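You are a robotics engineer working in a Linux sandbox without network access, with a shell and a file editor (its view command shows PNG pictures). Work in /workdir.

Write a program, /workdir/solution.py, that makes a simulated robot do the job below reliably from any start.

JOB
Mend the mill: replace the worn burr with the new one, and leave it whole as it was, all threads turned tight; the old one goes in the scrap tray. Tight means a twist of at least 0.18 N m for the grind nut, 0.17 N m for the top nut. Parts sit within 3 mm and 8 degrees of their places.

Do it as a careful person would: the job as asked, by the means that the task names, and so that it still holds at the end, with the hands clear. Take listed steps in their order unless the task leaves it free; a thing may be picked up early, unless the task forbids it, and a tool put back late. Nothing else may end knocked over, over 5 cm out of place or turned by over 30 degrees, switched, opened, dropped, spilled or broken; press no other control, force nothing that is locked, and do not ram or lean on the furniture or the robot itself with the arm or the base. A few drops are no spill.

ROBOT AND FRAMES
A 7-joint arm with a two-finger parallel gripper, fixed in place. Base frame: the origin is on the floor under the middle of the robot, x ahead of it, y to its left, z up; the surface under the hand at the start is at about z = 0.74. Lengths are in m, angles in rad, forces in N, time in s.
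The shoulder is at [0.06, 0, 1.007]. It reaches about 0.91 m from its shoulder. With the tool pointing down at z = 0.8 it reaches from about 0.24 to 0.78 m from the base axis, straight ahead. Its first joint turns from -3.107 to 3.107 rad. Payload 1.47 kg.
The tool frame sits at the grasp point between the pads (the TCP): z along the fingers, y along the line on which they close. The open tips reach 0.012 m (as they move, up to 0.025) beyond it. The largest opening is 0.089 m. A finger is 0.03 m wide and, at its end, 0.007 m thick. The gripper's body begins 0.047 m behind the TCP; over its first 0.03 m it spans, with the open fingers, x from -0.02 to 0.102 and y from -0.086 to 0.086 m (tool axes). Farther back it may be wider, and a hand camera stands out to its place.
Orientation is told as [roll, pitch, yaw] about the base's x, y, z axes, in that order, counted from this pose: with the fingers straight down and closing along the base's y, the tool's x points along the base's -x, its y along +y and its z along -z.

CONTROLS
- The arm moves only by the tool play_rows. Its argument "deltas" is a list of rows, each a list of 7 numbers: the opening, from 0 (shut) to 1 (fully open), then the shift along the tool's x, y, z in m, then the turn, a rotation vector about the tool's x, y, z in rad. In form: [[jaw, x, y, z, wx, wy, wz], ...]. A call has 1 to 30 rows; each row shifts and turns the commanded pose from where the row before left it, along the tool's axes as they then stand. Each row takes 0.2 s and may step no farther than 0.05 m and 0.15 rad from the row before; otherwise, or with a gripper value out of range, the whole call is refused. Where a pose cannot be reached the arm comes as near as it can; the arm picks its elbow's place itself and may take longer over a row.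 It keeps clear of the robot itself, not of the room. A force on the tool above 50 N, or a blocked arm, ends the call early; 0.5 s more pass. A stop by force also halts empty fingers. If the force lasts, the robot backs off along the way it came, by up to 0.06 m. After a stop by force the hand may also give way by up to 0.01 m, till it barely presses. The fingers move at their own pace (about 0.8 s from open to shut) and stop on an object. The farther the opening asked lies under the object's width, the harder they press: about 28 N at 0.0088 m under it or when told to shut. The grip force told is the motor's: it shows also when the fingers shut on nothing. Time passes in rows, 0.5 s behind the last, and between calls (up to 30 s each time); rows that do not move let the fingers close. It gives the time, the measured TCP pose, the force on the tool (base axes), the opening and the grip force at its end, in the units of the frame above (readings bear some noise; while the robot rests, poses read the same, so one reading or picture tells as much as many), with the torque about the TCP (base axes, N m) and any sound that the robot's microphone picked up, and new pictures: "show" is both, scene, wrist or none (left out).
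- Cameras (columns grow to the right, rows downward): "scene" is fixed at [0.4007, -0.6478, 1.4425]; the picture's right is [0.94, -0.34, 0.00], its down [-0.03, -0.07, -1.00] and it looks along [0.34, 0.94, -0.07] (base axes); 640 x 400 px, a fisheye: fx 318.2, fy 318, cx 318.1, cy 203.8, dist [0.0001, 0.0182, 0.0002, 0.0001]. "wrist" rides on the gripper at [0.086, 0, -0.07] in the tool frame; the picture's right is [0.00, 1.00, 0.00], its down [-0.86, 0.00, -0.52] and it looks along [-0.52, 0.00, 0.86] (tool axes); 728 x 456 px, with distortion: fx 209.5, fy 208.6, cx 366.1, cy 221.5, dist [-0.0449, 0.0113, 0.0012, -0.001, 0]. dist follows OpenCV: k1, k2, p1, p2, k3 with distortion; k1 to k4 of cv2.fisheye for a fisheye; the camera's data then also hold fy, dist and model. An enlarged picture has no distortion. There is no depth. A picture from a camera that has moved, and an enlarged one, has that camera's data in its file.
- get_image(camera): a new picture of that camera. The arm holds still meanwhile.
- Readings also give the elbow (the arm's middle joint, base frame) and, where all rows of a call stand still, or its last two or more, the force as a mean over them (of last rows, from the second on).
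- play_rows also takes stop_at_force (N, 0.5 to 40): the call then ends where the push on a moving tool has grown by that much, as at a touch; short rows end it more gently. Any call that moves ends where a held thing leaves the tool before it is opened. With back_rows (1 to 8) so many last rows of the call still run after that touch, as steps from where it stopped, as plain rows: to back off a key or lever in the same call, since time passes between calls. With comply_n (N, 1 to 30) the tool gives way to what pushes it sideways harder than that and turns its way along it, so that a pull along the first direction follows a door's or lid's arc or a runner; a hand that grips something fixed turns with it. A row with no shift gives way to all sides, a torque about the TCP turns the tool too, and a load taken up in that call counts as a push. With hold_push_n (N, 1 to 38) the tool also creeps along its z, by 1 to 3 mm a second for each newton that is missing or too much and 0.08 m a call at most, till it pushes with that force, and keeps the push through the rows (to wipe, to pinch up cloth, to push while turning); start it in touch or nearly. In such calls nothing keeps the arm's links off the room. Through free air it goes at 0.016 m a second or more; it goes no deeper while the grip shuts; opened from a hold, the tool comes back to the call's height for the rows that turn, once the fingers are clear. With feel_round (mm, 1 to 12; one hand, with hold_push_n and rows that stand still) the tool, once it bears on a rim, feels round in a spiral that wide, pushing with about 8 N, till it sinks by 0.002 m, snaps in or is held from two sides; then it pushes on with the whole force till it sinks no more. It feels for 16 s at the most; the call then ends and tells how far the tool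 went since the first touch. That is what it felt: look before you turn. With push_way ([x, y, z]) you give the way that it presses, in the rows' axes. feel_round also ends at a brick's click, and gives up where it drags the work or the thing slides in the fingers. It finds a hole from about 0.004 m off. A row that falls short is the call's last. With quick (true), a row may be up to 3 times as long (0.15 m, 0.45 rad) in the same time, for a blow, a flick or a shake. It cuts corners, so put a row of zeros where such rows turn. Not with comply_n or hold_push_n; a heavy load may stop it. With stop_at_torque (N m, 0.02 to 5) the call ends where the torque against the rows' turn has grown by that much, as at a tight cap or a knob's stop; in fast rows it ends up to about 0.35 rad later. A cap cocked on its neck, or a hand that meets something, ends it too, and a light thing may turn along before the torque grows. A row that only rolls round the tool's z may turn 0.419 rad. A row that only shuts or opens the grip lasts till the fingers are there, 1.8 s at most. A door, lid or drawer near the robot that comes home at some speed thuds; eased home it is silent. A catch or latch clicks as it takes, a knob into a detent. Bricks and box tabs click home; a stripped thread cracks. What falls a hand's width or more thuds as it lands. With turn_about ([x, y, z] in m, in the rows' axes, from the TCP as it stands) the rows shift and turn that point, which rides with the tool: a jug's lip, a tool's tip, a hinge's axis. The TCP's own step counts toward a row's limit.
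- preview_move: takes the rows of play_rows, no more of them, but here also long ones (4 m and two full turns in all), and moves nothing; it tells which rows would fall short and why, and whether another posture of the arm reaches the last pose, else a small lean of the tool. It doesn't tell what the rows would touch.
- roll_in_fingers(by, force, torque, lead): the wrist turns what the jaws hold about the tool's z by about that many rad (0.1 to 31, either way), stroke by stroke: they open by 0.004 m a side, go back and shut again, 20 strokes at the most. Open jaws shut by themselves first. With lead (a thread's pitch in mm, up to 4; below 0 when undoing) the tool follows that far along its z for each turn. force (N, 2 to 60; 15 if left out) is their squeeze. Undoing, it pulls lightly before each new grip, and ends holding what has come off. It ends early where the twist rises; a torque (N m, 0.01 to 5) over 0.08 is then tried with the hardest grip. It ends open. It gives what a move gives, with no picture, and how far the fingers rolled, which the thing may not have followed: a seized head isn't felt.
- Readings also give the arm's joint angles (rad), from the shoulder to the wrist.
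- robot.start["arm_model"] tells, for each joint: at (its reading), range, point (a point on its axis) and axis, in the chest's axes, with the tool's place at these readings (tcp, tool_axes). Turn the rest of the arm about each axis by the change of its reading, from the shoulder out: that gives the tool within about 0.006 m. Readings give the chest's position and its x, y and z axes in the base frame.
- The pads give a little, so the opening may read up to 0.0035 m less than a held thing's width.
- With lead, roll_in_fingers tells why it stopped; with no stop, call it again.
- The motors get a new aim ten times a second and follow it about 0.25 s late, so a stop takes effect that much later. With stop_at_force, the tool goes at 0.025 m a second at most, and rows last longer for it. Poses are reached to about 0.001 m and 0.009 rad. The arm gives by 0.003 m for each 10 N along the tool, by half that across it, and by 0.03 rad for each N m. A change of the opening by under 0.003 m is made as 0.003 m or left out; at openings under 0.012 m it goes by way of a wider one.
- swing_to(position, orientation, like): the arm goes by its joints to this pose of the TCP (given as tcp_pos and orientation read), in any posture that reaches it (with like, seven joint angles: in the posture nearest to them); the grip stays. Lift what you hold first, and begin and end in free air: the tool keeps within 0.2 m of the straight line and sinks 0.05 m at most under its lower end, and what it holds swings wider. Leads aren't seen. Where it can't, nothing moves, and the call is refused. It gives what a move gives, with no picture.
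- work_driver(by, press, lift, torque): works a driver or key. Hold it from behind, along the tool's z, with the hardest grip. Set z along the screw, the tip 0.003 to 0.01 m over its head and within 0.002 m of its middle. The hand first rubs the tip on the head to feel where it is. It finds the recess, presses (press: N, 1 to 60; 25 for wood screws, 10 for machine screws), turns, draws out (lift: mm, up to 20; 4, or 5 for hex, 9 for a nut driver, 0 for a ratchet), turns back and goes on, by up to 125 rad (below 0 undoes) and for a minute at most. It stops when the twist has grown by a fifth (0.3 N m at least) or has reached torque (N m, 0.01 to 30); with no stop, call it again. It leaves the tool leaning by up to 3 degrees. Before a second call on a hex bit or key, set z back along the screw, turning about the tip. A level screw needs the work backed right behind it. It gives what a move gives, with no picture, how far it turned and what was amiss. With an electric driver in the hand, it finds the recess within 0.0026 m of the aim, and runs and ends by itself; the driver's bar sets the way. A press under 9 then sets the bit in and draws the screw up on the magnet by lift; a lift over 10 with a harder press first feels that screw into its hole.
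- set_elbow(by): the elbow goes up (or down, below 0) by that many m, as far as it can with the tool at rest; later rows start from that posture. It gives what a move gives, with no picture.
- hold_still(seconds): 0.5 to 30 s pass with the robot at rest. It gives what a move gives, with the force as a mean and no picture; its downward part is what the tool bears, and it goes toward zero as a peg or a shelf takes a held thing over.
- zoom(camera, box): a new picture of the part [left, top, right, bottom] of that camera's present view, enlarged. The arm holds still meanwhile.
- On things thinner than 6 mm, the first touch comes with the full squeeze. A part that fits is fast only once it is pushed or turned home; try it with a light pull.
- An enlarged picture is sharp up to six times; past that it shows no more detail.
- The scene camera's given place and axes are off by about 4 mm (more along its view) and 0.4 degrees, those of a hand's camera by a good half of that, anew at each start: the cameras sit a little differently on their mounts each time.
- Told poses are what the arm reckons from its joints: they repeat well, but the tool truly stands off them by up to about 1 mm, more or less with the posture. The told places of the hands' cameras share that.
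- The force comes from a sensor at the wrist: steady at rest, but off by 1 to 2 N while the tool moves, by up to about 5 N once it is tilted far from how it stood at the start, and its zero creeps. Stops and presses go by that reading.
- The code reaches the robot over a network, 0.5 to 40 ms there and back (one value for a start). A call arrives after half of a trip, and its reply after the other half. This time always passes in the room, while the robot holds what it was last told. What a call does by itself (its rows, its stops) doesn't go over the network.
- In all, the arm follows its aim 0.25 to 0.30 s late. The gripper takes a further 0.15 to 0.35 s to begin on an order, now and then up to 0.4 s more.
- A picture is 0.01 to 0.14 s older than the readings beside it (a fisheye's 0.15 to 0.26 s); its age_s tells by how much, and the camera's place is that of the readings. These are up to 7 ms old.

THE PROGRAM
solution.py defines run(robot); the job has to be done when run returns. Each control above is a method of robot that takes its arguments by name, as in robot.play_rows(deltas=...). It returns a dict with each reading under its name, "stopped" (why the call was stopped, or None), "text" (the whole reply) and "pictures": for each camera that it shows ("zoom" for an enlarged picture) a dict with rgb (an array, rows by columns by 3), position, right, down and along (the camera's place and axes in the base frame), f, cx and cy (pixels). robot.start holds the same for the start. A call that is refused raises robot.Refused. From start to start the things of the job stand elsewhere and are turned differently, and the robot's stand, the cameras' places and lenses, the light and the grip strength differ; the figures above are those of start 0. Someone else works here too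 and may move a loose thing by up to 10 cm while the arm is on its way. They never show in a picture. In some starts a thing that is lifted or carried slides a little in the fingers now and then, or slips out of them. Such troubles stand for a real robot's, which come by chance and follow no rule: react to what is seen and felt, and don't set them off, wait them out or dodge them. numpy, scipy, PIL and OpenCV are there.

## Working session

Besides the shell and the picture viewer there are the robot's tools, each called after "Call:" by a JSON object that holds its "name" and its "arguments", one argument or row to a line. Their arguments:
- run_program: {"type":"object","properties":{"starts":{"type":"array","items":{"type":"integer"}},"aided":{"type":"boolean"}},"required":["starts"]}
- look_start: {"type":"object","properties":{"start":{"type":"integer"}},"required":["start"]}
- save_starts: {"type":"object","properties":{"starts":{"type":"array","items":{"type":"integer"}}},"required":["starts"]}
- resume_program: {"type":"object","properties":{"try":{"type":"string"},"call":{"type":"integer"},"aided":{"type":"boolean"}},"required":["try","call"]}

Start 0 reads:
time: 0.0
tcp_pos: [0.445, -0.129, 1.1874]
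orientation: [-0.002, 0.0, 0.002]
force: [0.0, 0.0, 0.0]
torque: [0.0, 0.0, 0.0]
finger_gap: 0.0887
gripper_force: 0.0
joint angles: [-2.046, -0.71, 1.011, 1.531, 0.637, 1.957, 2.246]
elbow: [0.1768, 0.1309, 1.2471]
chest position: [0.0002, 0.0001, 1.0072]
chest axes: [[1.0, 0.0, 0.0], [0.0, 1.0, 0.0], [0.0, 0.0, 1.0]]
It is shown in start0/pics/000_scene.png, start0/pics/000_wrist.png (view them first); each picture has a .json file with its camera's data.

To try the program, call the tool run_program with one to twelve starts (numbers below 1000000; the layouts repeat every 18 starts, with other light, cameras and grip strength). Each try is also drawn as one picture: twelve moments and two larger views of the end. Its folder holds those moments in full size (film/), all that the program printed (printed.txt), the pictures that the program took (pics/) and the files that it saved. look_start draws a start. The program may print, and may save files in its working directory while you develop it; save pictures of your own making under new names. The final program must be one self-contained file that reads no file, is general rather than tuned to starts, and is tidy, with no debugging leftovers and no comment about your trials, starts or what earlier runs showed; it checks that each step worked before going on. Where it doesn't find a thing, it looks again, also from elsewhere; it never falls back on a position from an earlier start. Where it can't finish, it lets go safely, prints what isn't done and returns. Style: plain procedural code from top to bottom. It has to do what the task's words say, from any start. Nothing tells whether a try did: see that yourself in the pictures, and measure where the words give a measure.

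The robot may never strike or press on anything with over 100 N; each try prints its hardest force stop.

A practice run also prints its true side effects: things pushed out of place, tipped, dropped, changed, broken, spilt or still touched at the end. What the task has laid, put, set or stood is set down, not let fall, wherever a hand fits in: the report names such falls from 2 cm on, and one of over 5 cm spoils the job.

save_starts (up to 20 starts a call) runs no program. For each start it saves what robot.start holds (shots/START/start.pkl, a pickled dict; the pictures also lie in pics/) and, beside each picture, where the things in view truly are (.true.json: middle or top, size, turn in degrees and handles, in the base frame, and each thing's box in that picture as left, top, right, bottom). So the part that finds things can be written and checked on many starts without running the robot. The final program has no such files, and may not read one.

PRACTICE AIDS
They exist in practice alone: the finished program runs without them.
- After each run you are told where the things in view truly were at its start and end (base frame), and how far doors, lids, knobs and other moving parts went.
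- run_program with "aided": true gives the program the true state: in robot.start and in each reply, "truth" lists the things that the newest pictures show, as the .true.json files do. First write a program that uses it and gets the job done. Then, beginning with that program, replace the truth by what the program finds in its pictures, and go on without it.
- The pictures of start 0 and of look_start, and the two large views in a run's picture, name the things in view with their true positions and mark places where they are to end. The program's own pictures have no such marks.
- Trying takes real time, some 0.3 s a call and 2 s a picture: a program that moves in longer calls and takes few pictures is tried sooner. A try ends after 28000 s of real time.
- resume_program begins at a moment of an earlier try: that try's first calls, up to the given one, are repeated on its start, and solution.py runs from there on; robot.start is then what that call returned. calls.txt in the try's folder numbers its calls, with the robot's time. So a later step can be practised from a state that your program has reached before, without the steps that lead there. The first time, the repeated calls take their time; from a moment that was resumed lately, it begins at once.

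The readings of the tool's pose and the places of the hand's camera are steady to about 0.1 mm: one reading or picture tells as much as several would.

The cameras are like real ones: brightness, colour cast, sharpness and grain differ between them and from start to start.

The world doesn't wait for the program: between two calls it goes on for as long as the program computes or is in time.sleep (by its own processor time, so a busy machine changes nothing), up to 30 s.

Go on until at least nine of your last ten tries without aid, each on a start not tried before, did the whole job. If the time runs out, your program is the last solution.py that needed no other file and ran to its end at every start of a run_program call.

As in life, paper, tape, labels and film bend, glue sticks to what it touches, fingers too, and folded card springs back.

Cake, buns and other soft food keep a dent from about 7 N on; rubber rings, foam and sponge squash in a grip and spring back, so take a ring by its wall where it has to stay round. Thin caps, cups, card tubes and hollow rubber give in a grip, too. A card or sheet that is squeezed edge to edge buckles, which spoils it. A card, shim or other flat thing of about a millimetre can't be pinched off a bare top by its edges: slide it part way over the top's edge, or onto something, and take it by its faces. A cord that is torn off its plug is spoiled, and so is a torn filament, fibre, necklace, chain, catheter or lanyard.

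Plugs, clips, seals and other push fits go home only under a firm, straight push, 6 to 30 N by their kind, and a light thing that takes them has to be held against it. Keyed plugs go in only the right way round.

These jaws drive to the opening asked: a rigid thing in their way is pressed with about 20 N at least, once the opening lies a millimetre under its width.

```bash
cd /workdir; ls -laR . | head -50; cat start0/pics/*.json; nproc; free -g; python3 -c "import cv2, scipy, numpy; print(cv2.__version__, scipy.__version__, numpy.__version__)"
```

```text
.:
total 16
drwxr-xr-x  4 agent agent 4096 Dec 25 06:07 .
drwxr-xr-x 22 root  root  4096 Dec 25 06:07 ..
drwxr-xr-x  2 agent agent 4096 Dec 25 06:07 pics
drwxr-xr-x  3 agent agent 4096 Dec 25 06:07 start0

./pics:
total 8
drwxr-xr-x 2 agent agent 4096 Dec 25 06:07 .
drwxr-xr-x 4 agent agent 4096 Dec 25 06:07 ..

./start0:
total 12
drwxr-xr-x 3 agent agent 4096 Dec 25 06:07 .
drwxr-xr-x 4 agent agent 4096 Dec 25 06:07 ..
drwxr-xr-x 2 agent agent 4096 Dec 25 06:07 pics

./start0/pics:
total 812
drwxr-xr-x 2 agent agent   4096 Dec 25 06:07 .
drwxr-xr-x 3 agent agent   4096 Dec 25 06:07 ..
-rw-r--r-- 1 agent agent    274 Jan  1  1970 000_scene.json
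-rw-r--r-- 1 agent agent 367008 Jan  1  1970 000_scene.png
-rw-r--r-- 1 agent agent    274 Jan  1  1970 000_wrist.json
-rw-r--r-- 1 agent agent 445751 Jan  1  1970 000_wrist.png
{"position": [0.4007, -0.6478, 1.4425], "right": [0.9408, -0.3388, 0.0], "down": [-0.0252, -0.0699, -0.9972], "along": [0.3379, 0.9382, -0.0743], "f": 318.2, "cx": 318.1, "cy": 203.8, "fy": 318.0, "dist": [0.0001, 0.0182, 0.0002, 0.0001], "model": "fisheye", "age_s": 0.226}{"position": [0.3593, -0.1293, 1.2575], "right": [-0.0004, 1.0, -0.0007], "down": [0.8559, 0.0006, 0.517], "along": [0.517, -0.0004, -0.8559], "f": 209.5, "cx": 366.1, "cy": 221.5, "fy": 208.6, "dist": [-0.0449, 0.0113, 0.0012, -0.001, 0], "model": "radial", "age_s": 0.114}2
               total        used        free      shared  buff/cache   available
Mem:               3           0           3           0           0           3
Swap:              0           0           0
4.12.0 1.16.1 2.3.5
```

View /workdir/start0/pics/000_scene.png

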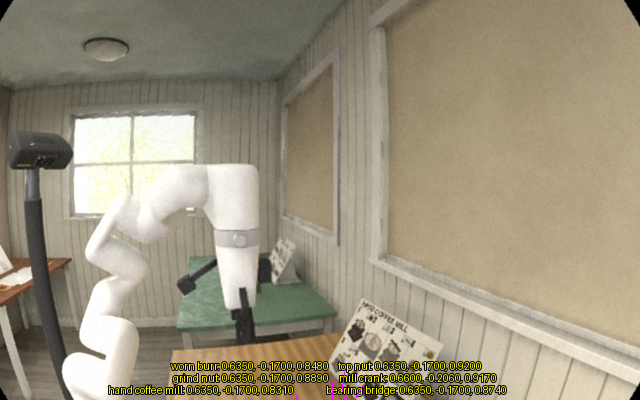

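View /workdir/start0/pics/000_wrist.png

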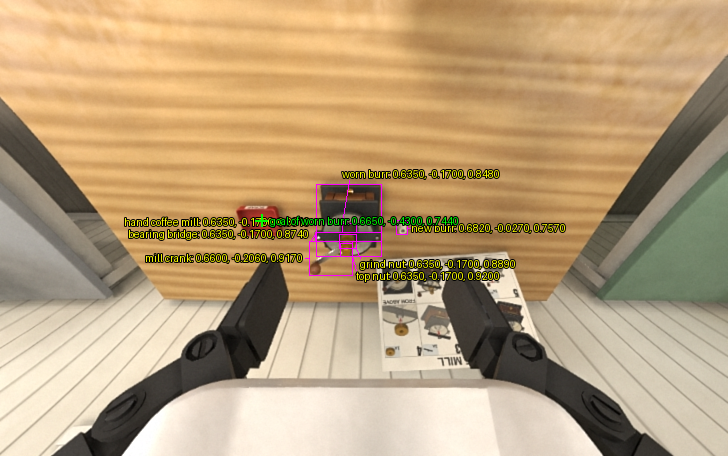

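Call:
{"name": "save_starts", "arguments": {
  "starts": [0,1,2,3,4,5,6,7,8,9,10,11,12,13,14,15,16,17]
}}

```text
shots/0: start.pkl, pics/000_scene.true.json, pics/000_wrist.true.json
shots/1: start.pkl, pics/000_scene.true.json, pics/000_wrist.true.json
shots/2: start.pkl, pics/000_scene.true.json, pics/000_wrist.true.json
shots/3: start.pkl, pics/000_scene.true.json, pics/000_wrist.true.json
shots/4: start.pkl, pics/000_scene.true.json, pics/000_wrist.true.json
shots/5: start.pkl, pics/000_scene.true.json, pics/000_wrist.true.json
shots/6: start.pkl, pics/000_scene.true.json, pics/000_wrist.true.json
shots/7: start.pkl, pics/000_scene.true.json, pics/000_wrist.true.json
shots/8: start.pkl, pics/000_scene.true.json, pics/000_wrist.true.json
shots/9: start.pkl, pics/000_scene.true.json, pics/000_wrist.true.json
shots/10: start.pkl, pics/000_scene.true.json, pics/000_wrist.true.json
shots/11: start.pkl, pics/000_scene.true.json, pics/000_wrist.true.json
shots/12: start.pkl, pics/000_scene.true.json, pics/000_wrist.true.json
shots/13: start.pkl, pics/000_scene.true.json, pics/000_wrist.true.json
shots/14: start.pkl, pics/000_scene.true.json, pics/000_wrist.true.json
shots/15: start.pkl, pics/000_scene.true.json, pics/000_wrist.true.json
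shots/16: start.pkl, pics/000_scene.true.json, pics/000_wrist.true.json
shots/17: start.pkl, pics/000_scene.true.json, pics/000_wrist.true.json
```

```bash
cd /workdir; ls shots/0 shots/0/pics; cat shots/0/pics/000_wrist.true.json; echo; cat shots/0/pics/000_scene.true.json; echo; python3 -c "
import pickle
d=pickle.load(open('shots/0/start.pkl','rb'))
for k,v in d.items():
    if k=='pictures':
        for c,p in v.items(): print(c,{a:(b if a!='rgb' else b.shape) for a,b in p.items()})
    else: print(k,v)
"
python3 - <<'E'
import cv2,numpy as np
ims=[cv2.imread(f'/workdir/shots/{i}/pics/000_wrist.png') for i in range(18)]
print([i.shape for i in ims])
for k in range(3):
    s=ims[k*6:k*6+6]
    cv2.imwrite(f'/tmp/m{k}.png',np.vstack([np.hstack(s[j*2:j*2+2]) for j in range(3)]))
E
```

```text
shots/0:
pics
start.pkl

shots/0/pics:
000_scene.json
000_scene.png
000_scene.true.json
000_wrist.json
000_wrist.png
000_wrist.true.json
{"time_s": 0.0, "things": [{"name": "new burr", "centre": [0.682, -0.027, 0.757], "size": [0.034, 0.034, 0.034], "yaw": -99.0, "tilt": 0, "foot_top_z": [0.74, 0.774], "box": [396, 220, 407, 234]}, {"name": "bearing bridge", "centre": [0.635, -0.17, 0.874], "size": [0.15, 0.022, 0.018], "yaw": -90.0, "tilt": 0, "foot_top_z": [0.865, 0.883], "box": [315, 232, 381, 241]}, {"name": "mill crank", "centre": [0.66, -0.206, 0.917], "size": [0.11, 0.026, 0.036], "yaw": -55.0, "tilt": 0, "foot_top_z": [0.899, 0.935], "box": [309, 241, 352, 275]}, {"name": "grind nut", "centre": [0.635, -0.17, 0.889], "size": [0.036, 0.036, 0.012], "yaw": -90.0, "tilt": 0, "foot_top_z": [0.883, 0.895], "box": [339, 234, 356, 248]}, {"name": "top nut", "centre": [0.635, -0.17, 0.92], "size": [0.025, 0.025, 0.019], "yaw": -90.0, "tilt": 0, "foot_top_z": [0.911, 0.93], "box":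 [340, 243, 352, 256]}, {"name": "worn burr", "centre": [0.635, -0.17, 0.848], "size": [0.034, 0.034, 0.034], "yaw": -90.0, "tilt": 0, "foot_top_z": [0.831, 0.865], "box": [342, 223, 356, 232]}, {"name": "mill scrap", "top": [0.665, -0.43, 0.744], "size": [0.104, 0.084], "yaw": -90.0}, {"name": "hand coffee mill", "centre": [0.635, -0.17, 0.831], "size": [0.156, 0.156, 0.182], "yaw": -90.0, "tilt": 0, "foot_top_z": [0.74, 0.922], "box": [316, 184, 381, 256]}]}
{"time_s": 0.0, "things": [{"name": "new burr", "centre": [0.682, -0.027, 0.757], "size": [0.034, 0.034, 0.034], "yaw": -99.0, "tilt": 0, "foot_top_z": [0.74, 0.774]}, {"name": "bearing bridge", "centre": [0.635, -0.17, 0.874], "size": [0.15, 0.022, 0.018], "yaw": -90.0, "tilt": 0, "foot_top_z": [0.865, 0.883], "box": [326, 419, 366, 466]}, {"name": "mill crank", "centre": [0.66, -0.206, 0.917], "size": [0.11, 0.026, 0.036], "yaw": -55.0, "tilt": 0, "foot_top_z": [0.899, 0.935], "box": [339, 428, 387, 451]}, {"name": "grind nut", "centre": [0.635, -0.17, 0.889], "size": [0.036, 0.036, 0.012], "yaw": -90.0, "tilt": 0, "foot_top_z": [0.883, 0.895], "box": [335, 429, 352, 442]}, {"name": "top nut", "centre": [0.635, -0.17, 0.92], "size": [0.025, 0.025, 0.019], "yaw": -90.0, "tilt": 0, "foot_top_z": [0.911, 0.93], "box": [338, 420, 350, 432]}, {"name": "worn burr", "centre": [0.635, -0.17, 0.848], "size": [0.034, 0.034, 0.034], "yaw": -90.0, "tilt": 0, "foot_top_z": [0.831, 0.865], "box": [335, 444, 346, 455]}, {"name": "mill scrap", "top": [0.665, -0.43, 0.744], "size": [0.104, 0.084], "yaw": -90.0}, {"name": "hand coffee mill", "centre": [0.635, -0.17, 0.831], "size": [0.156, 0.156, 0.182], "yaw": -90.0, "tilt": 0, "foot_top_z": [0.74, 0.922], "box": [300, 417, 393, 504]}]}
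stopped None
text time: 0.0
tcp_pos: [0.445, -0.129, 1.1874]
orientation: [-0.002, 0.0, 0.002]
force: [0.0, 0.0, 0.0]
torque: [0.0, 0.0, 0.0]
finger_gap: 0.0887
gripper_force: 0.0
joint angles: [-2.046, -0.71, 1.011, 1.531, 0.637, 1.957, 2.246]
elbow: [0.1768, 0.1309, 1.2471]
chest position: [0.0002, 0.0001, 1.0072]
chest axes: [[1.0, 0.0, 0.0], [0.0, 1.0, 0.0], [0.0, 0.0, 1.0]]
time 0.0
tcp_pos [0.445, -0.129, 1.1874]
orientation [-0.002, 0.0, 0.002]
force [0.0, 0.0, 0.0]
torque [0.0, 0.0, 0.0]
finger_gap 0.0887
gripper_force 0.0
joint angles [-2.046, -0.71, 1.011, 1.531, 0.637, 1.957, 2.246]
elbow [0.1768, 0.1309, 1.2471]
chest position [0.0002, 0.0001, 1.0072]
chest axes [[1.0, 0.0, 0.0], [0.0, 1.0, 0.0], [0.0, 0.0, 1.0]]
scene {'position': array([ 0.4007, -0.6478,  1.4425]), 'right': array([ 0.9408, -0.3388,  0.    ]), 'down': array([-0.0252, -0.0699, -0.9972]), 'along': array([ 0.3379,  0.9382, -0.0743]), 'f': 318.2, 'cx': 318.1, 'cy': 203.8, 'fy': 318.0, 'dist': array([0.0001, 0.0182, 0.0002, 0.0001]), 'model': 'fisheye', 'age_s': 0.226, 'rgb': (400, 640, 3)}
wrist {'position': array([ 0.3593, -0.1293,  1.2575]), 'right': array([-4.e-04,  1.e+00, -7.e-04]), 'down': array([8.559e-01, 6.000e-04, 5.170e-01]), 'along': array([ 5.170e-01, -4.000e-04, -8.559e-01]), 'f': 209.5, 'cx': 366.1, 'cy': 221.5, 'fy': 208.6, 'dist': array([-0.0449,  0.0113,  0.0012, -0.001 ,  0.    ]), 'model': 'radial', 'age_s': 0.114, 'rgb': (456, 728, 3)}
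arm_model {'at': [-2.04587, -0.70983, 1.01072, 1.53065, 0.63757, 1.95617, 2.24676], 'range': [[-3.05433, 3.05433], [-2.02458, 2.05949], [-3.05433, 3.05433], [-0.05236, 3.15905], [-3.05433, 3.05433], [-1.65806, 3.10669], [-3.05433, 3.05433]], 'point': [[0.06, 0.0, 0.0], [0.06, 0.0, 0.0], [0.1473, 0.1698, 0.2222], [0.1772, 0.1306, 0.2404], [0.3974, -0.0694, 0.427], [0.3974, -0.0694, 0.427], [0.445, -0.1288, 0.3301]], 'axis': [[0.0, 0.0, 1.0], [0.8893, -0.4574, 0.0], [0.298, 0.5795, 0.7585], [0.7664, 0.3284, -0.5521], [0.5806, -0.7219, 0.3764], [0.7795, 0.6264, -0.0008], [-0.0002, -0.001, -1.0]], 'slides': [False, False, False, False, False, False, False], 'tcp': [0.4449, -0.1289, 0.1803], 'tool_axes': [[-1.0, -0.0011, 0.0002], [-0.0011, 1.0, -0.001], [-0.0002, -0.001, -1.0]]}
[(456, 728, 3), (456, 728, 3), (456, 728, 3), (456, 728, 3), (456, 728, 3), (456, 728, 3), (456, 728, 3), (456, 728, 3), (456, 728, 3), (456, 728, 3), (456, 728, 3), (456, 728, 3), (456, 728, 3), (456, 728, 3), (456, 728, 3), (456, 728, 3), (456, 728, 3), (456, 728, 3)]
```

View /tmp/m0.png

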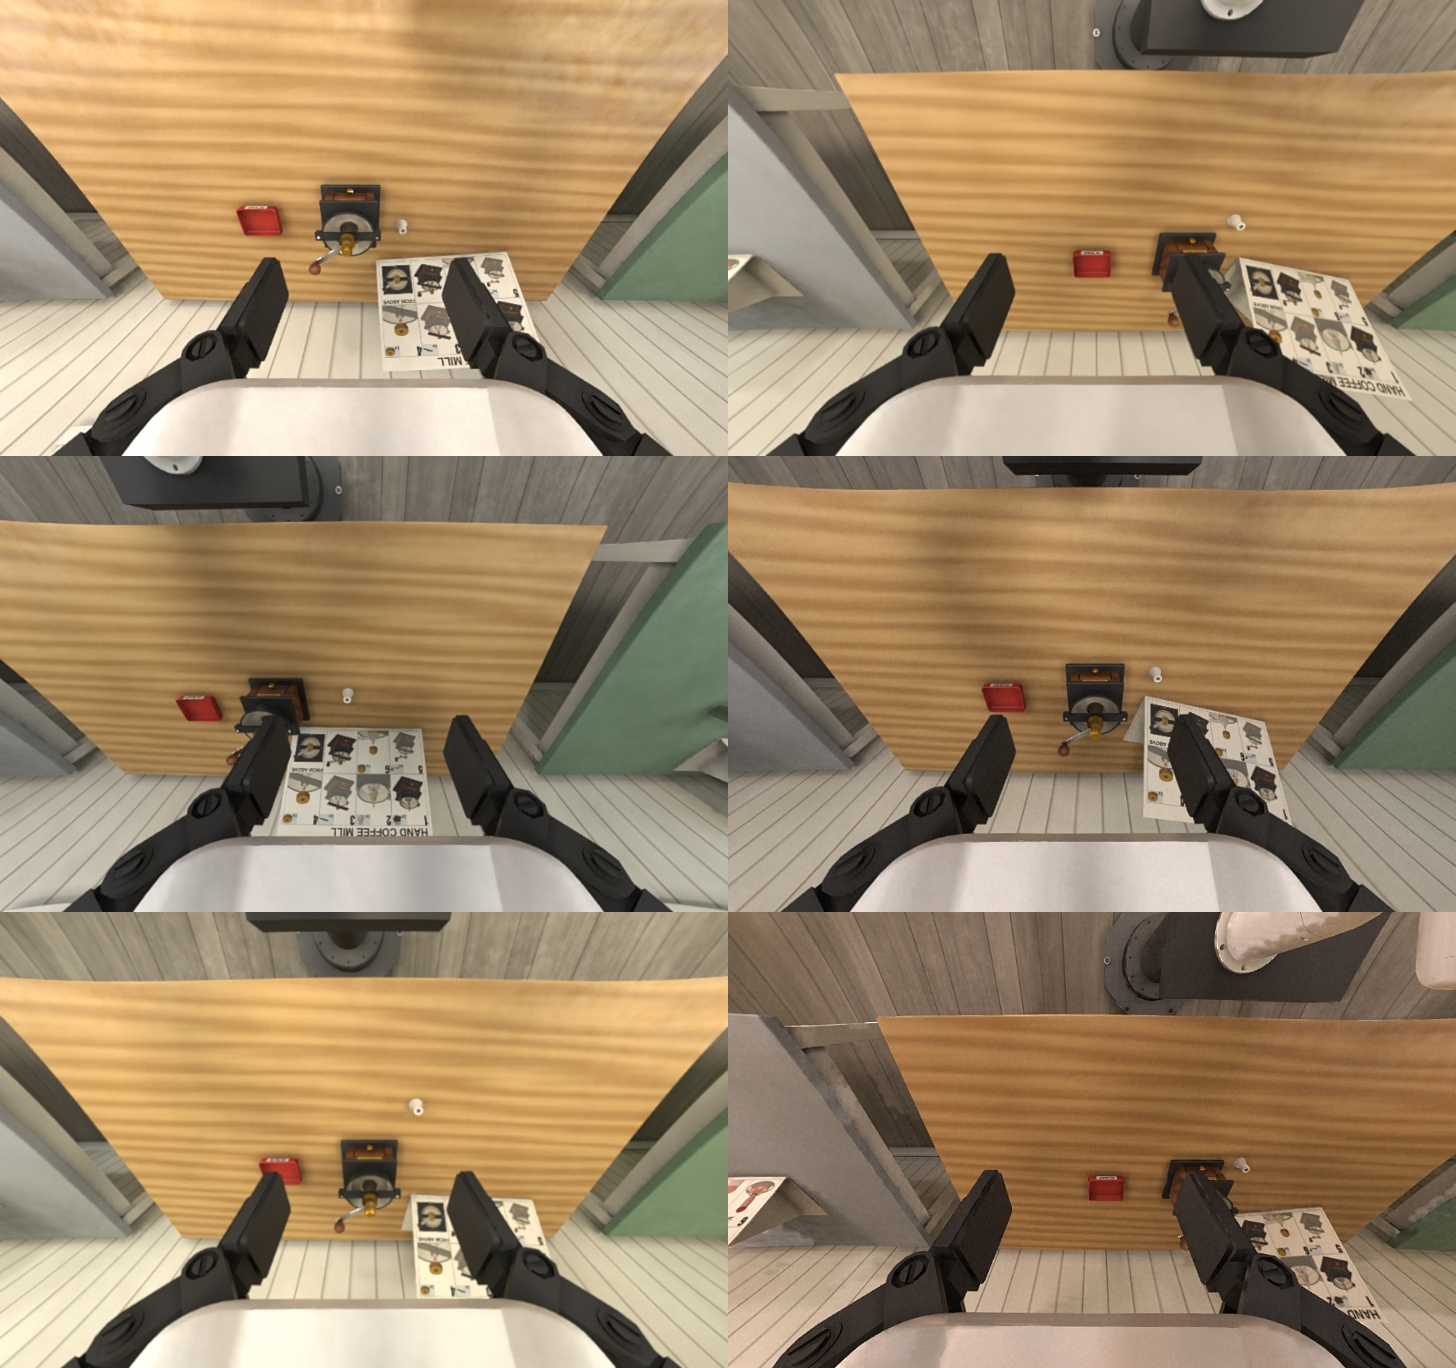

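```bash
cd /workdir; python3 - <<'E'
import json,pickle
for i in range(18):
    d=pickle.load(open(f'shots/{i}/start.pkl','rb'))
    t=json.load(open(f'shots/{i}/pics/000_wrist.true.json'))['things']
    print(i,d['tcp_pos'],d['orientation'],d['chest position'],d['joint angles'])
    for a in t:
        if a['name'] in('new burr','mill crank','mill scrap','hand coffee mill','top nut','grind nut'): print('    ',a['name'],a.get('centre',a.get('top')),a['size'],a['yaw'],a.get('foot_top_z'))
E
```

```text
0 [0.445, -0.129, 1.1874] [-0.002, 0.0, 0.002] [0.0002, 0.0001, 1.0072] [-2.046, -0.71, 1.011, 1.531, 0.637, 1.957, 2.246]
     new burr [0.682, -0.027, 0.757] [0.034, 0.034, 0.034] -99.0 [0.74, 0.774]
     mill crank [0.66, -0.206, 0.917] [0.11, 0.026, 0.036] -55.0 [0.899, 0.935]
     grind nut [0.635, -0.17, 0.889] [0.036, 0.036, 0.012] -90.0 [0.883, 0.895]
     top nut [0.635, -0.17, 0.92] [0.025, 0.025, 0.019] -90.0 [0.911, 0.93]
     mill scrap [0.665, -0.43, 0.744] [0.104, 0.084] -90.0 None
     hand coffee mill [0.635, -0.17, 0.831] [0.156, 0.156, 0.182] -90.0 [0.74, 0.922]
1 [0.3231, -0.2238, 1.1404] [0.0, 0.0, 0.002] [0.0, 0.0, 1.0071] [-0.607, -0.415, -0.072, 1.944, -0.03, 1.611, 2.466]
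     new burr [0.52, 0.147, 0.757] [0.034, 0.034, 0.034] 77.0 [0.74, 0.774]
     mill crank [0.66, -0.006, 0.917] [0.11, 0.026, 0.036] -55.0 [0.899, 0.935]
     grind nut [0.635, 0.03, 0.889] [0.036, 0.036, 0.012] -90.0 [0.883, 0.895]
     top nut [0.635, 0.03, 0.92] [0.025, 0.025, 0.019] -90.0 [0.911, 0.93]
     mill scrap [0.665, -0.23, 0.744] [0.104, 0.084] -90.0 None
2 [0.3381, 0.3384, 1.1758] [0.004, 0.002, 0.002] [0.0001, 0.0, 1.0071] [0.874, -0.072, 0.007, 1.518, 0.003, 1.695, -2.262]
     new burr [0.613, 0.283, 0.757] [0.034, 0.034, 0.034] 37.0 [0.74, 0.774]
     mill crank [0.66, 0.044, 0.917] [0.11, 0.026, 0.036] -55.0 [0.899, 0.935]
     grind nut [0.635, 0.08, 0.889] [0.036, 0.036, 0.012] -90.0 [0.883, 0.895]
     top nut [0.635, 0.08, 0.92] [0.025, 0.025, 0.019] -90.0 [0.911, 0.93]
     mill scrap [0.665, -0.18, 0.744] [0.104, 0.084] -90.0 None
3 [0.3909, 0.0262, 1.1642] [0.0, 0.0, 0.0] [-0.0002, 0.0, 1.0072] [1.196, -0.658, -0.674, 1.866, -0.403, 1.799, -2.606]
     new burr [0.587, 0.193, 0.757] [0.034, 0.034, 0.034] -77.0 [0.74, 0.774]
     mill crank [0.66, -0.006, 0.917] [0.11, 0.026, 0.036] -55.0 [0.899, 0.935]
     grind nut [0.635, 0.03, 0.889] [0.036, 0.036, 0.012] -90.0 [0.883, 0.895]
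     top nut [0.635, 0.03, 0.92] [0.025, 0.025, 0.019] -90.0 [0.911, 0.93]
     mill scrap [0.665, -0.23, 0.744] [0.104, 0.084] -90.0 None
     hand coffee mill [0.635, 0.03, 0.831] [0.156, 0.156, 0.182] -90.0 [0.74, 0.922]
4 [0.3846, 0.0737, 1.1537] [-0.001, -0.002, 0.002] [0.0001, -0.0, 1.0069] [1.381, -0.693, -0.695, 1.901, -0.435, 1.785, -2.433]
     new burr [0.507, 0.195, 0.757] [0.034, 0.034, 0.034] -100.0 [0.74, 0.774]
     mill crank [0.71, 0.044, 0.917] [0.11, 0.026, 0.036] -55.0 [0.899, 0.935]
     grind nut [0.685, 0.08, 0.889] [0.036, 0.036, 0.012] -90.0 [0.883, 0.895]
     top nut [0.685, 0.08, 0.92] [0.025, 0.025, 0.019] -90.0 [0.911, 0.93]
     mill scrap [0.715, -0.18, 0.744] [0.104, 0.084] -90.0 None
5 [0.2654, -0.2675, 1.1497] [0.002, 0.001, 0.0] [-0.0001, -0.0, 1.0068] [-0.894, -0.429, -0.016, 1.93, -0.007, 1.644, 2.234]
     new burr [0.57, 0.162, 0.757] [0.034, 0.034, 0.034] 35.0 [0.74, 0.774]
     mill crank [0.66, -0.006, 0.917] [0.11, 0.026, 0.036] -55.0 [0.899, 0.935]
     grind nut [0.635, 0.03, 0.889] [0.036, 0.036, 0.012] -90.0 [0.883, 0.895]
     top nut [0.635, 0.03, 0.92] [0.025, 0.025, 0.019] -90.0 [0.911, 0.93]
     mill scrap [0.665, -0.23, 0.744] [0.104, 0.084] -90.0 None
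6 [0.3643, 0.1034, 1.1558] [0.0, -0.002, 0.0] [0.0, -0.0, 1.0072] [1.281, -0.639, -0.586, 1.929, -0.342, 1.754, -2.417]
     new burr [0.404, 0.027, 0.757] [0.034, 0.034, 0.034] -36.0 [0.74, 0.774]
     mill crank [0.66, -0.056, 0.917] [0.11, 0.026, 0.036] -55.0 [0.899, 0.935]
     grind nut [0.635, -0.02, 0.889] [0.036, 0.036, 0.012] -90.0 [0.883, 0.895]
     top nut [0.635, -0.02, 0.92] [0.025, 0.025, 0.019] -90.0 [0.911, 0.93]
     mill scrap [0.665, -0.28, 0.744] [0.104, 0.084] -90.0 None
7 [0.3584, -0.291, 1.128] [0.0, 0.002, -0.002] [0.0, 0.0001, 1.0069] [-0.286, -0.208, -0.419, 1.777, -0.086, 1.555, 2.447]
     new burr [0.783, 0.003, 0.757] [0.034, 0.034, 0.034] 65.0 [0.74, 0.774]
     mill crank [0.66, -0.006, 0.917] [0.11, 0.026, 0.036] -55.0 [0.899, 0.935]
     grind nut [0.635, 0.03, 0.889] [0.036, 0.036, 0.012] -90.0 [0.883, 0.895]
     top nut [0.635, 0.03, 0.92] [0.025, 0.025, 0.019] -90.0 [0.911, 0.93]
     mill scrap [0.665, -0.23, 0.744] [0.104, 0.084] -90.0 None
8 [0.4516, 0.2528, 1.1939] [0.0, 0.0, 0.0] [-0.0001, -0.0001, 1.007] [0.559, 0.061, 0.017, 1.309, -0.002, 1.772, -2.567]
     new burr [0.65, 0.171, 0.757] [0.034, 0.034, 0.034] 149.0 [0.74, 0.774]
     mill crank [0.66, -0.006, 0.917] [0.11, 0.026, 0.036] -55.0 [0.899, 0.935]
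     grind nut [0.635, 0.03, 0.889] [0.036, 0.036, 0.012] -90.0 [0.883, 0.895]
     top nut [0.635, 0.03, 0.92] [0.025, 0.025, 0.019] -90.0 [0.911, 0.93]
     mill scrap [0.665, -0.23, 0.744] [0.104, 0.084] -90.0 None
9 [0.3007, 0.1114, 1.1904] [0.0, 0.0, 0.0] [0.0001, -0.0003, 1.0069] [1.072, -0.67, -0.339, 1.918, -0.216, 1.861, -2.402]
     new burr [0.501, 0.177, 0.757] [0.034, 0.034, 0.034] 118.0 [0.74, 0.774]
     mill crank [0.66, -0.006, 0.917] [0.11, 0.026, 0.036] -55.0 [0.899, 0.935]
     grind nut [0.635, 0.03, 0.889] [0.036, 0.036, 0.012] -90.0 [0.883, 0.895]
     top nut [0.635, 0.03, 0.92] [0.025, 0.025, 0.019] -90.0 [0.911, 0.93]
     mill scrap [0.665, -0.23, 0.744] [0.104, 0.084] -90.0 None
10 [0.3868, -0.0611, 1.1222] [0.0, 0.0, 0.0] [-0.0001, 0.0, 1.0071] [-1.438, -0.801, 0.744, 2.004, 0.52, 1.759, 2.381]
     new burr [0.574, -0.398, 0.757] [0.034, 0.034, 0.034] 21.0 [0.74, 0.774]
     mill crank [0.463, -0.542, 0.917] [0.11, 0.026, 0.036] -100.0 [0.899, 0.935]
     grind nut [0.47, -0.498, 0.889] [0.036, 0.036, 0.012] -135.0 [0.883, 0.895]
     top nut [0.47, -0.498, 0.92] [0.025, 0.025, 0.019] -135.0 [0.911, 0.93]
     mill scrap [0.308, -0.703, 0.744] [0.104, 0.084] -135.0 None
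11 [0.2911, 0.2327, 1.2108] [-0.001, 0.002, -0.002] [0.0001, 0.0001, 1.007] [0.773, -0.382, 0.01, 1.703, 0.003, 1.82, -2.356]
     new burr [0.607, 0.095, 0.757] [0.034, 0.034, 0.034] 145.0 [0.74, 0.774]
     mill crank [0.71, -0.056, 0.917] [0.11, 0.026, 0.036] -55.0 [0.899, 0.935]
     grind nut [0.685, -0.02, 0.889] [0.036, 0.036, 0.012] -90.0 [0.883, 0.895]
     top nut [0.685, -0.02, 0.92] [0.025, 0.025, 0.019] -90.0 [0.911, 0.93]
     mill scrap [0.715, -0.28, 0.744] [0.104, 0.084] -90.0 None
12 [0.3888, 0.3289, 1.1676] [0.0, 0.002, 0.0] [0.0, -0.0001, 1.0071] [0.759, 0.017, 0.026, 1.442, 0.0, 1.684, -2.356]
     new burr [0.648, 0.193, 0.757] [0.034, 0.034, 0.034] -49.0 [0.74, 0.774]
     mill crank [0.66, -0.006, 0.917] [0.11, 0.026, 0.036] -55.0 [0.899, 0.935]
     grind nut [0.635, 0.03, 0.889] [0.036, 0.036, 0.012] -90.0 [0.883, 0.895]
     top nut [0.635, 0.03, 0.92] [0.025, 0.025, 0.019] -90.0 [0.911, 0.93]
     mill scrap [0.665, -0.23, 0.744] [0.104, 0.084] -90.0 None
13 [0.3908, 0.2477, 1.2051] [0.0, 0.0, 0.0] [-0.0001, 0.0001, 1.0072] [0.625, -0.113, 0.016, 1.473, 0.002, 1.782, -2.499]
     new burr [0.598, 0.209, 0.757] [0.034, 0.034, 0.034] 143.0 [0.74, 0.774]
     mill crank [0.66, -0.056, 0.917] [0.11, 0.026, 0.036] -55.0 [0.899, 0.935]
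     grind nut [0.635, -0.02, 0.889] [0.036, 0.036, 0.012] -90.0 [0.883, 0.895]
     top nut [0.635, -0.02, 0.92] [0.025, 0.025, 0.019] -90.0 [0.911, 0.93]
     mill scrap [0.665, -0.28, 0.744] [0.104, 0.084] -90.0 None
14 [0.3754, 0.1115, 1.1147] [0.0, 0.0, 0.0] [0.0, -0.0, 1.007] [1.19, -0.604, -0.578, 2.049, -0.316, 1.614, -2.459]
     new burr [0.567, 0.235, 0.757] [0.034, 0.034, 0.034] -78.0 [0.74, 0.774]
     mill crank [0.71, 0.044, 0.917] [0.11, 0.026, 0.036] -55.0 [0.899, 0.935]
     grind nut [0.685, 0.08, 0.889] [0.036, 0.036, 0.012] -90.0 [0.883, 0.895]
     top nut [0.685, 0.08, 0.92] [0.025, 0.025, 0.019] -90.0 [0.911, 0.93]
     mill scrap [0.715, -0.18, 0.744] [0.104, 0.084] -90.0 None
15 [0.3911, 0.0054, 1.1342] [-0.002, -0.002, 0.0] [-0.0002, 0.0, 1.0071] [-1.356, -0.867, 0.757, 1.957, 0.574, 1.843, 2.508]
     new burr [0.584, 0.36, 0.757] [0.034, 0.034, 0.034] 84.0 [0.74, 0.774]
     mill crank [0.66, 0.194, 0.917] [0.11, 0.026, 0.036] -55.0 [0.899, 0.935]
     grind nut [0.635, 0.23, 0.889] [0.036, 0.036, 0.012] -90.0 [0.883, 0.895]
     top nut [0.635, 0.23, 0.92] [0.025, 0.025, 0.019] -90.0 [0.911, 0.93]
     mill scrap [0.665, -0.03, 0.744] [0.104, 0.084] -90.0 None
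16 [0.2991, 0.1156, 1.2042] [0.0, 0.0, 0.0] [0.0001, 0.0001, 1.0069] [1.087, -0.646, -0.335, 1.861, -0.209, 1.892, -2.393]
     new burr [0.667, 0.078, 0.757] [0.034, 0.034, 0.034] 174.0 [0.74, 0.774]
     mill crank [0.71, -0.106, 0.917] [0.11, 0.026, 0.036] -55.0 [0.899, 0.935]
     grind nut [0.685, -0.07, 0.889] [0.036, 0.036, 0.012] -90.0 [0.883, 0.895]
     top nut [0.685, -0.07, 0.92] [0.025, 0.025, 0.019] -90.0 [0.911, 0.93]
     mill scrap [0.715, -0.33, 0.744] [0.104, 0.084] -90.0 None
17 [0.3754, -0.1567, 1.1163] [0.002, 0.0, 0.0] [0.0001, -0.0002, 1.0069] [-0.63, -0.414, 0.127, 2.012, 0.052, 1.541, 2.627]
     new burr [0.562, 0.224, 0.757] [0.034, 0.034, 0.034] 129.0 [0.74, 0.774]
     mill crank [0.66, -0.006, 0.917] [0.11, 0.026, 0.036] -55.0 [0.899, 0.935]
     grind nut [0.635, 0.03, 0.889] [0.036, 0.036, 0.012] -90.0 [0.883, 0.895]
     top nut [0.635, 0.03, 0.92] [0.025, 0.025, 0.019] -90.0 [0.911, 0.93]
     mill scrap [0.665, -0.23, 0.744] [0.104, 0.084] -90.0 None
```

View /tmp/m1.png

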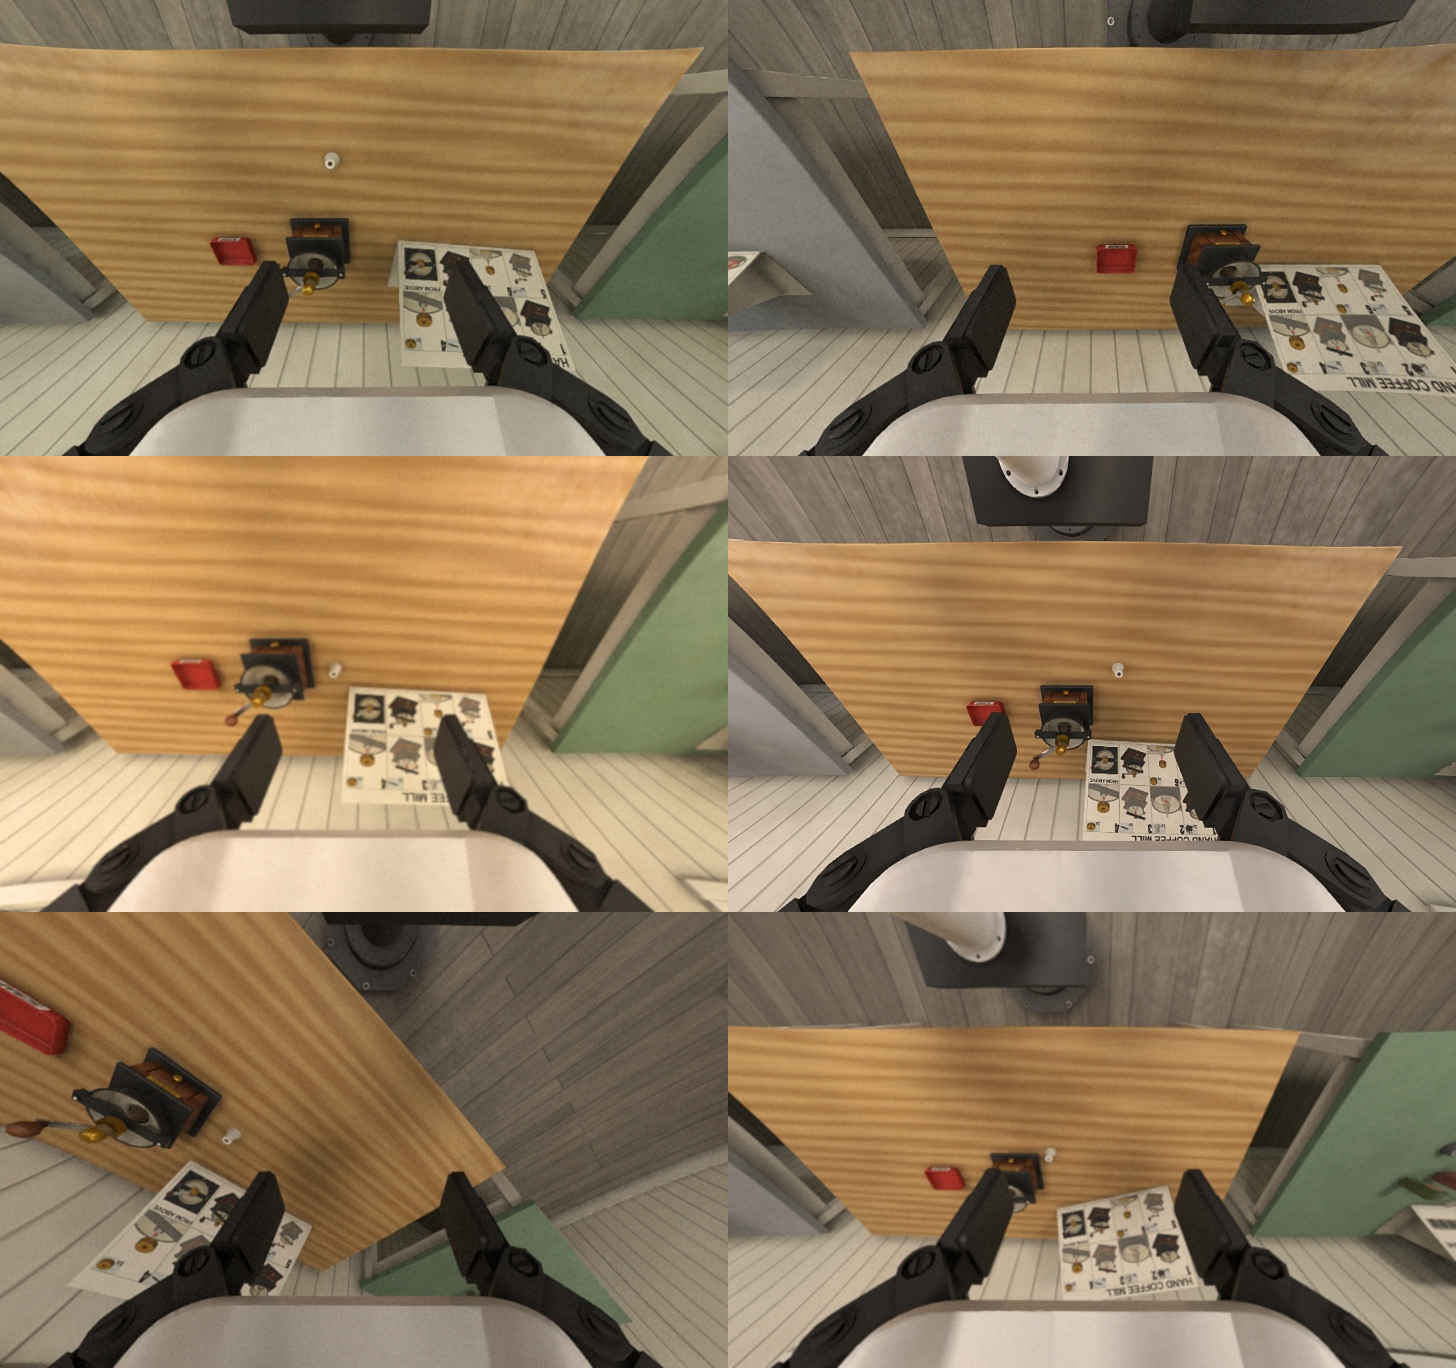

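View /tmp/m2.png

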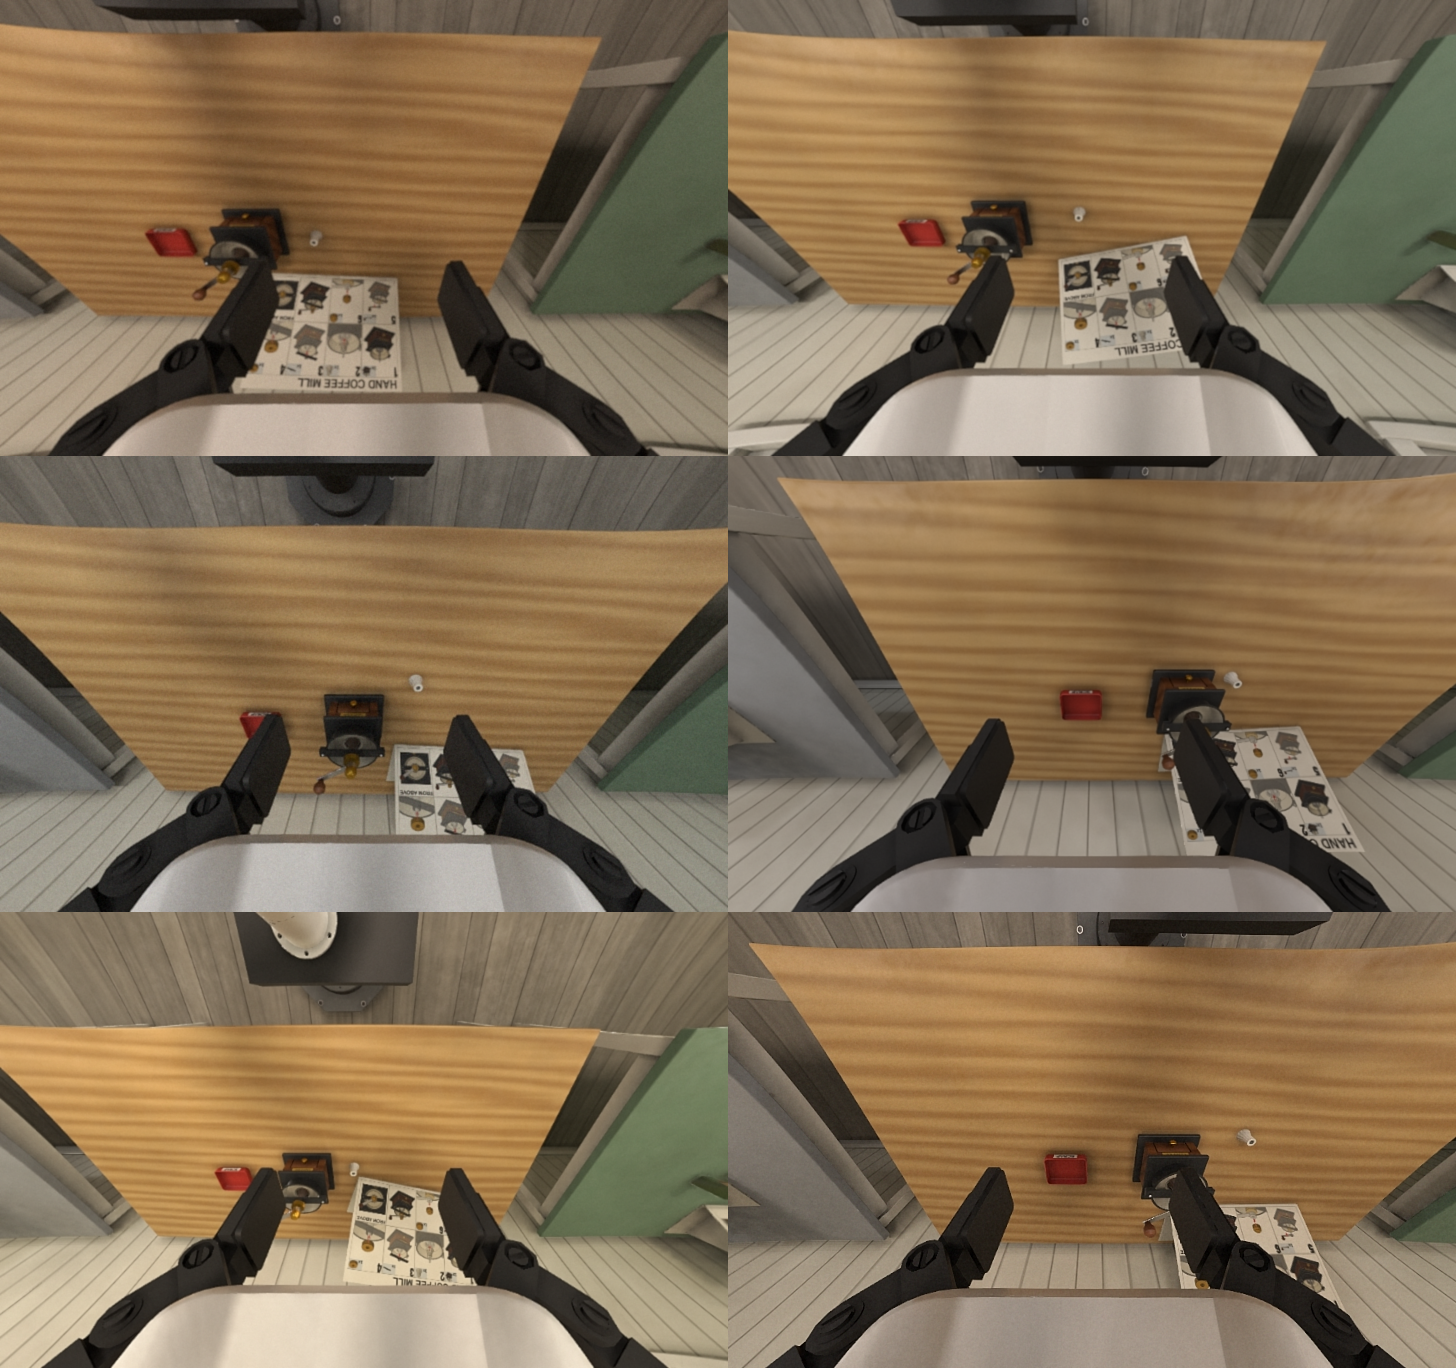

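```bash
mkdir -p /workdir/dev; cd /workdir; cat > dev/base.py <<'E'
import numpy as np, cv2, pickle
from scipy.spatial.transform import Rotation as Rot
R0=np.diag([-1.,1,-1])
def ori2R(o): return Rot.from_euler('xyz',o).as_matrix()@R0
def pose(r): return np.array(r['tcp_pos'],float), ori2R(r['orientation'])
def Ryaw(yaw,pitch=0,roll=0): return Rot.from_euler('xyz',[roll,pitch,yaw]).as_matrix()@R0
class S: pass
def brief(tag,r):
    print(tag,'t',r.get('time'),'p',r.get('tcp_pos'),'o',r.get('orientation'),'F',r.get('force'),'T',r.get('torque'),'gap',r.get('finger_gap'),'gf',r.get('gripper_force'),'stop',r.get('stopped'),'q',r.get('joint angles'))
def init(robot):
    S.robot=robot; S.r=robot.start; S.p,S.R=pose(robot.start); S.jaw=1.0
def rows_to(p0,Ra,p1,Rb,jaw,step=0.04,turn=0.14):
    w=Rot.from_matrix(Ra.T@Rb).as_rotvec()
    n=int(max(1,np.ceil(np.linalg.norm(p1-p0)/step),np.ceil(np.linalg.norm(w)/turn)))
    rows=[];R=Ra
    for i in range(n):
        rows.append([jaw]+list(R.T@(p1-p0)/n)+list(w/n)); R=R@Rot.from_rotvec(w/n).as_matrix()
    return [[float(x) for x in r] for r in rows]
def move(p,R=None,jaw=None,step=0.04,turn=0.14,**kw):
    if jaw is not None: S.jaw=jaw
    S.p,S.R=pose(S.r)
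    if R is None: R=S.R
    rows=rows_to(S.p,S.R,np.array(p,float),R,S.jaw,step,turn)
    for i in range(0,len(rows),30):
        S.r=S.robot.play_rows(deltas=rows[i:i+30],**kw)
        if S.r['stopped']: break
    return S.r
def proj(c,P):
    d=np.array(P)-c['position']; x=d@c['right']/(d@c['along']); y=d@c['down']/(d@c['along'])
    if 'dist' in c and c['dist'] is not None:
        k1,k2,p1,p2,k3=c['dist']; r2=x*x+y*y; g=1+k1*r2+k2*r2*r2
        x,y=x*g+2*p1*x*y+p2*(r2+2*x*x),y*g+p1*(r2+2*y*y)+2*p2*x*y
    return np.array([c['cx']+c['f']*x,c['cy']+c.get('fy',c['f'])*y])
def cam_now():
    c=dict(S.robot.start['pictures']['wrist']) if not hasattr(S,'c0') else dict(S.c0)
    p,R=pose(S.r)
    c['position']=p+R@np.array([0.086,0,-0.07]); c['right']=R@[0,1,0]; c['down']=R@[-0.856,0,-0.517]; c['along']=R@[-0.517,0,0.856]
    return c
def zoom_at(P,half):
    c=cam_now(); u=proj(c,P); h=c['f']*half/np.linalg.norm(np.array(P)-c['position'])
    box=[int(max(0,u[0]-h*1.3)),int(max(0,u[1]-h)),int(min(728,u[0]+h*1.3)),int(min(456,u[1]+h))]
    z=S.robot.zoom(camera='wrist',box=box)
    q=z['pictures']['zoom']; print('zoom',box,{k:(v if k!='rgb' else v.shape) for k,v in q.items()})
    return q
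def view(P,dist,yaw,elev):
    """camera at dist from P, looking at it, with elevation elev (rad) and heading yaw"""
    pitch=-(np.radians(58.87)-elev)
    R=Ryaw(yaw,pitch)
    along=R@[-0.517,0,0.856]
    p=np.array(P)-dist*along-R@np.array([0.086,0,-0.07])
    return p,R
E
cat dev/base.py > solution.py; cat >> solution.py <<'E'
def run(robot):
    init(robot)
    r=move([0.50,0.08,1.12],Ryaw(0,-0.4),show='wrist'); brief('a',r); print(r['text'])
    z=robot.zoom(camera='wrist',box=[230,130,500,380]); print(z['text'])
    M=np.array([0.635,-0.17,0.88])
    p,R=view(M,0.25,0,np.radians(35)); r=move(p,R,show='wrist'); brief('b',r)
    zoom_at(M,0.08); zoom_at(M+[0,0,0.02],0.035)
    p,R=view(M,0.22,0,np.radians(75)); r=move(p,R,show='wrist'); brief('c',r)
    zoom_at(M,0.09)
    p,R=view(M,0.24,0,np.radians(12)); r=move(p+[0,0,0.1],R);r=move(p,R,show='wrist'); brief('c',r)
    zoom_at(M,0.07);zoom_at(M+[0,0,0.02],0.035)
    r=move(p+[0,0,0.15],R)
    B=np.array([0.682,-0.027,0.757])
    p,R=view(B,0.22,0,np.radians(55)); r=move(p+[0,0,0.15],R); r=move(p,R,show='wrist'); brief('d',r)
    zoom_at(B,0.025)
    r=move(p+[0,0,0.2],R)
E
```

```text
(no output)
```

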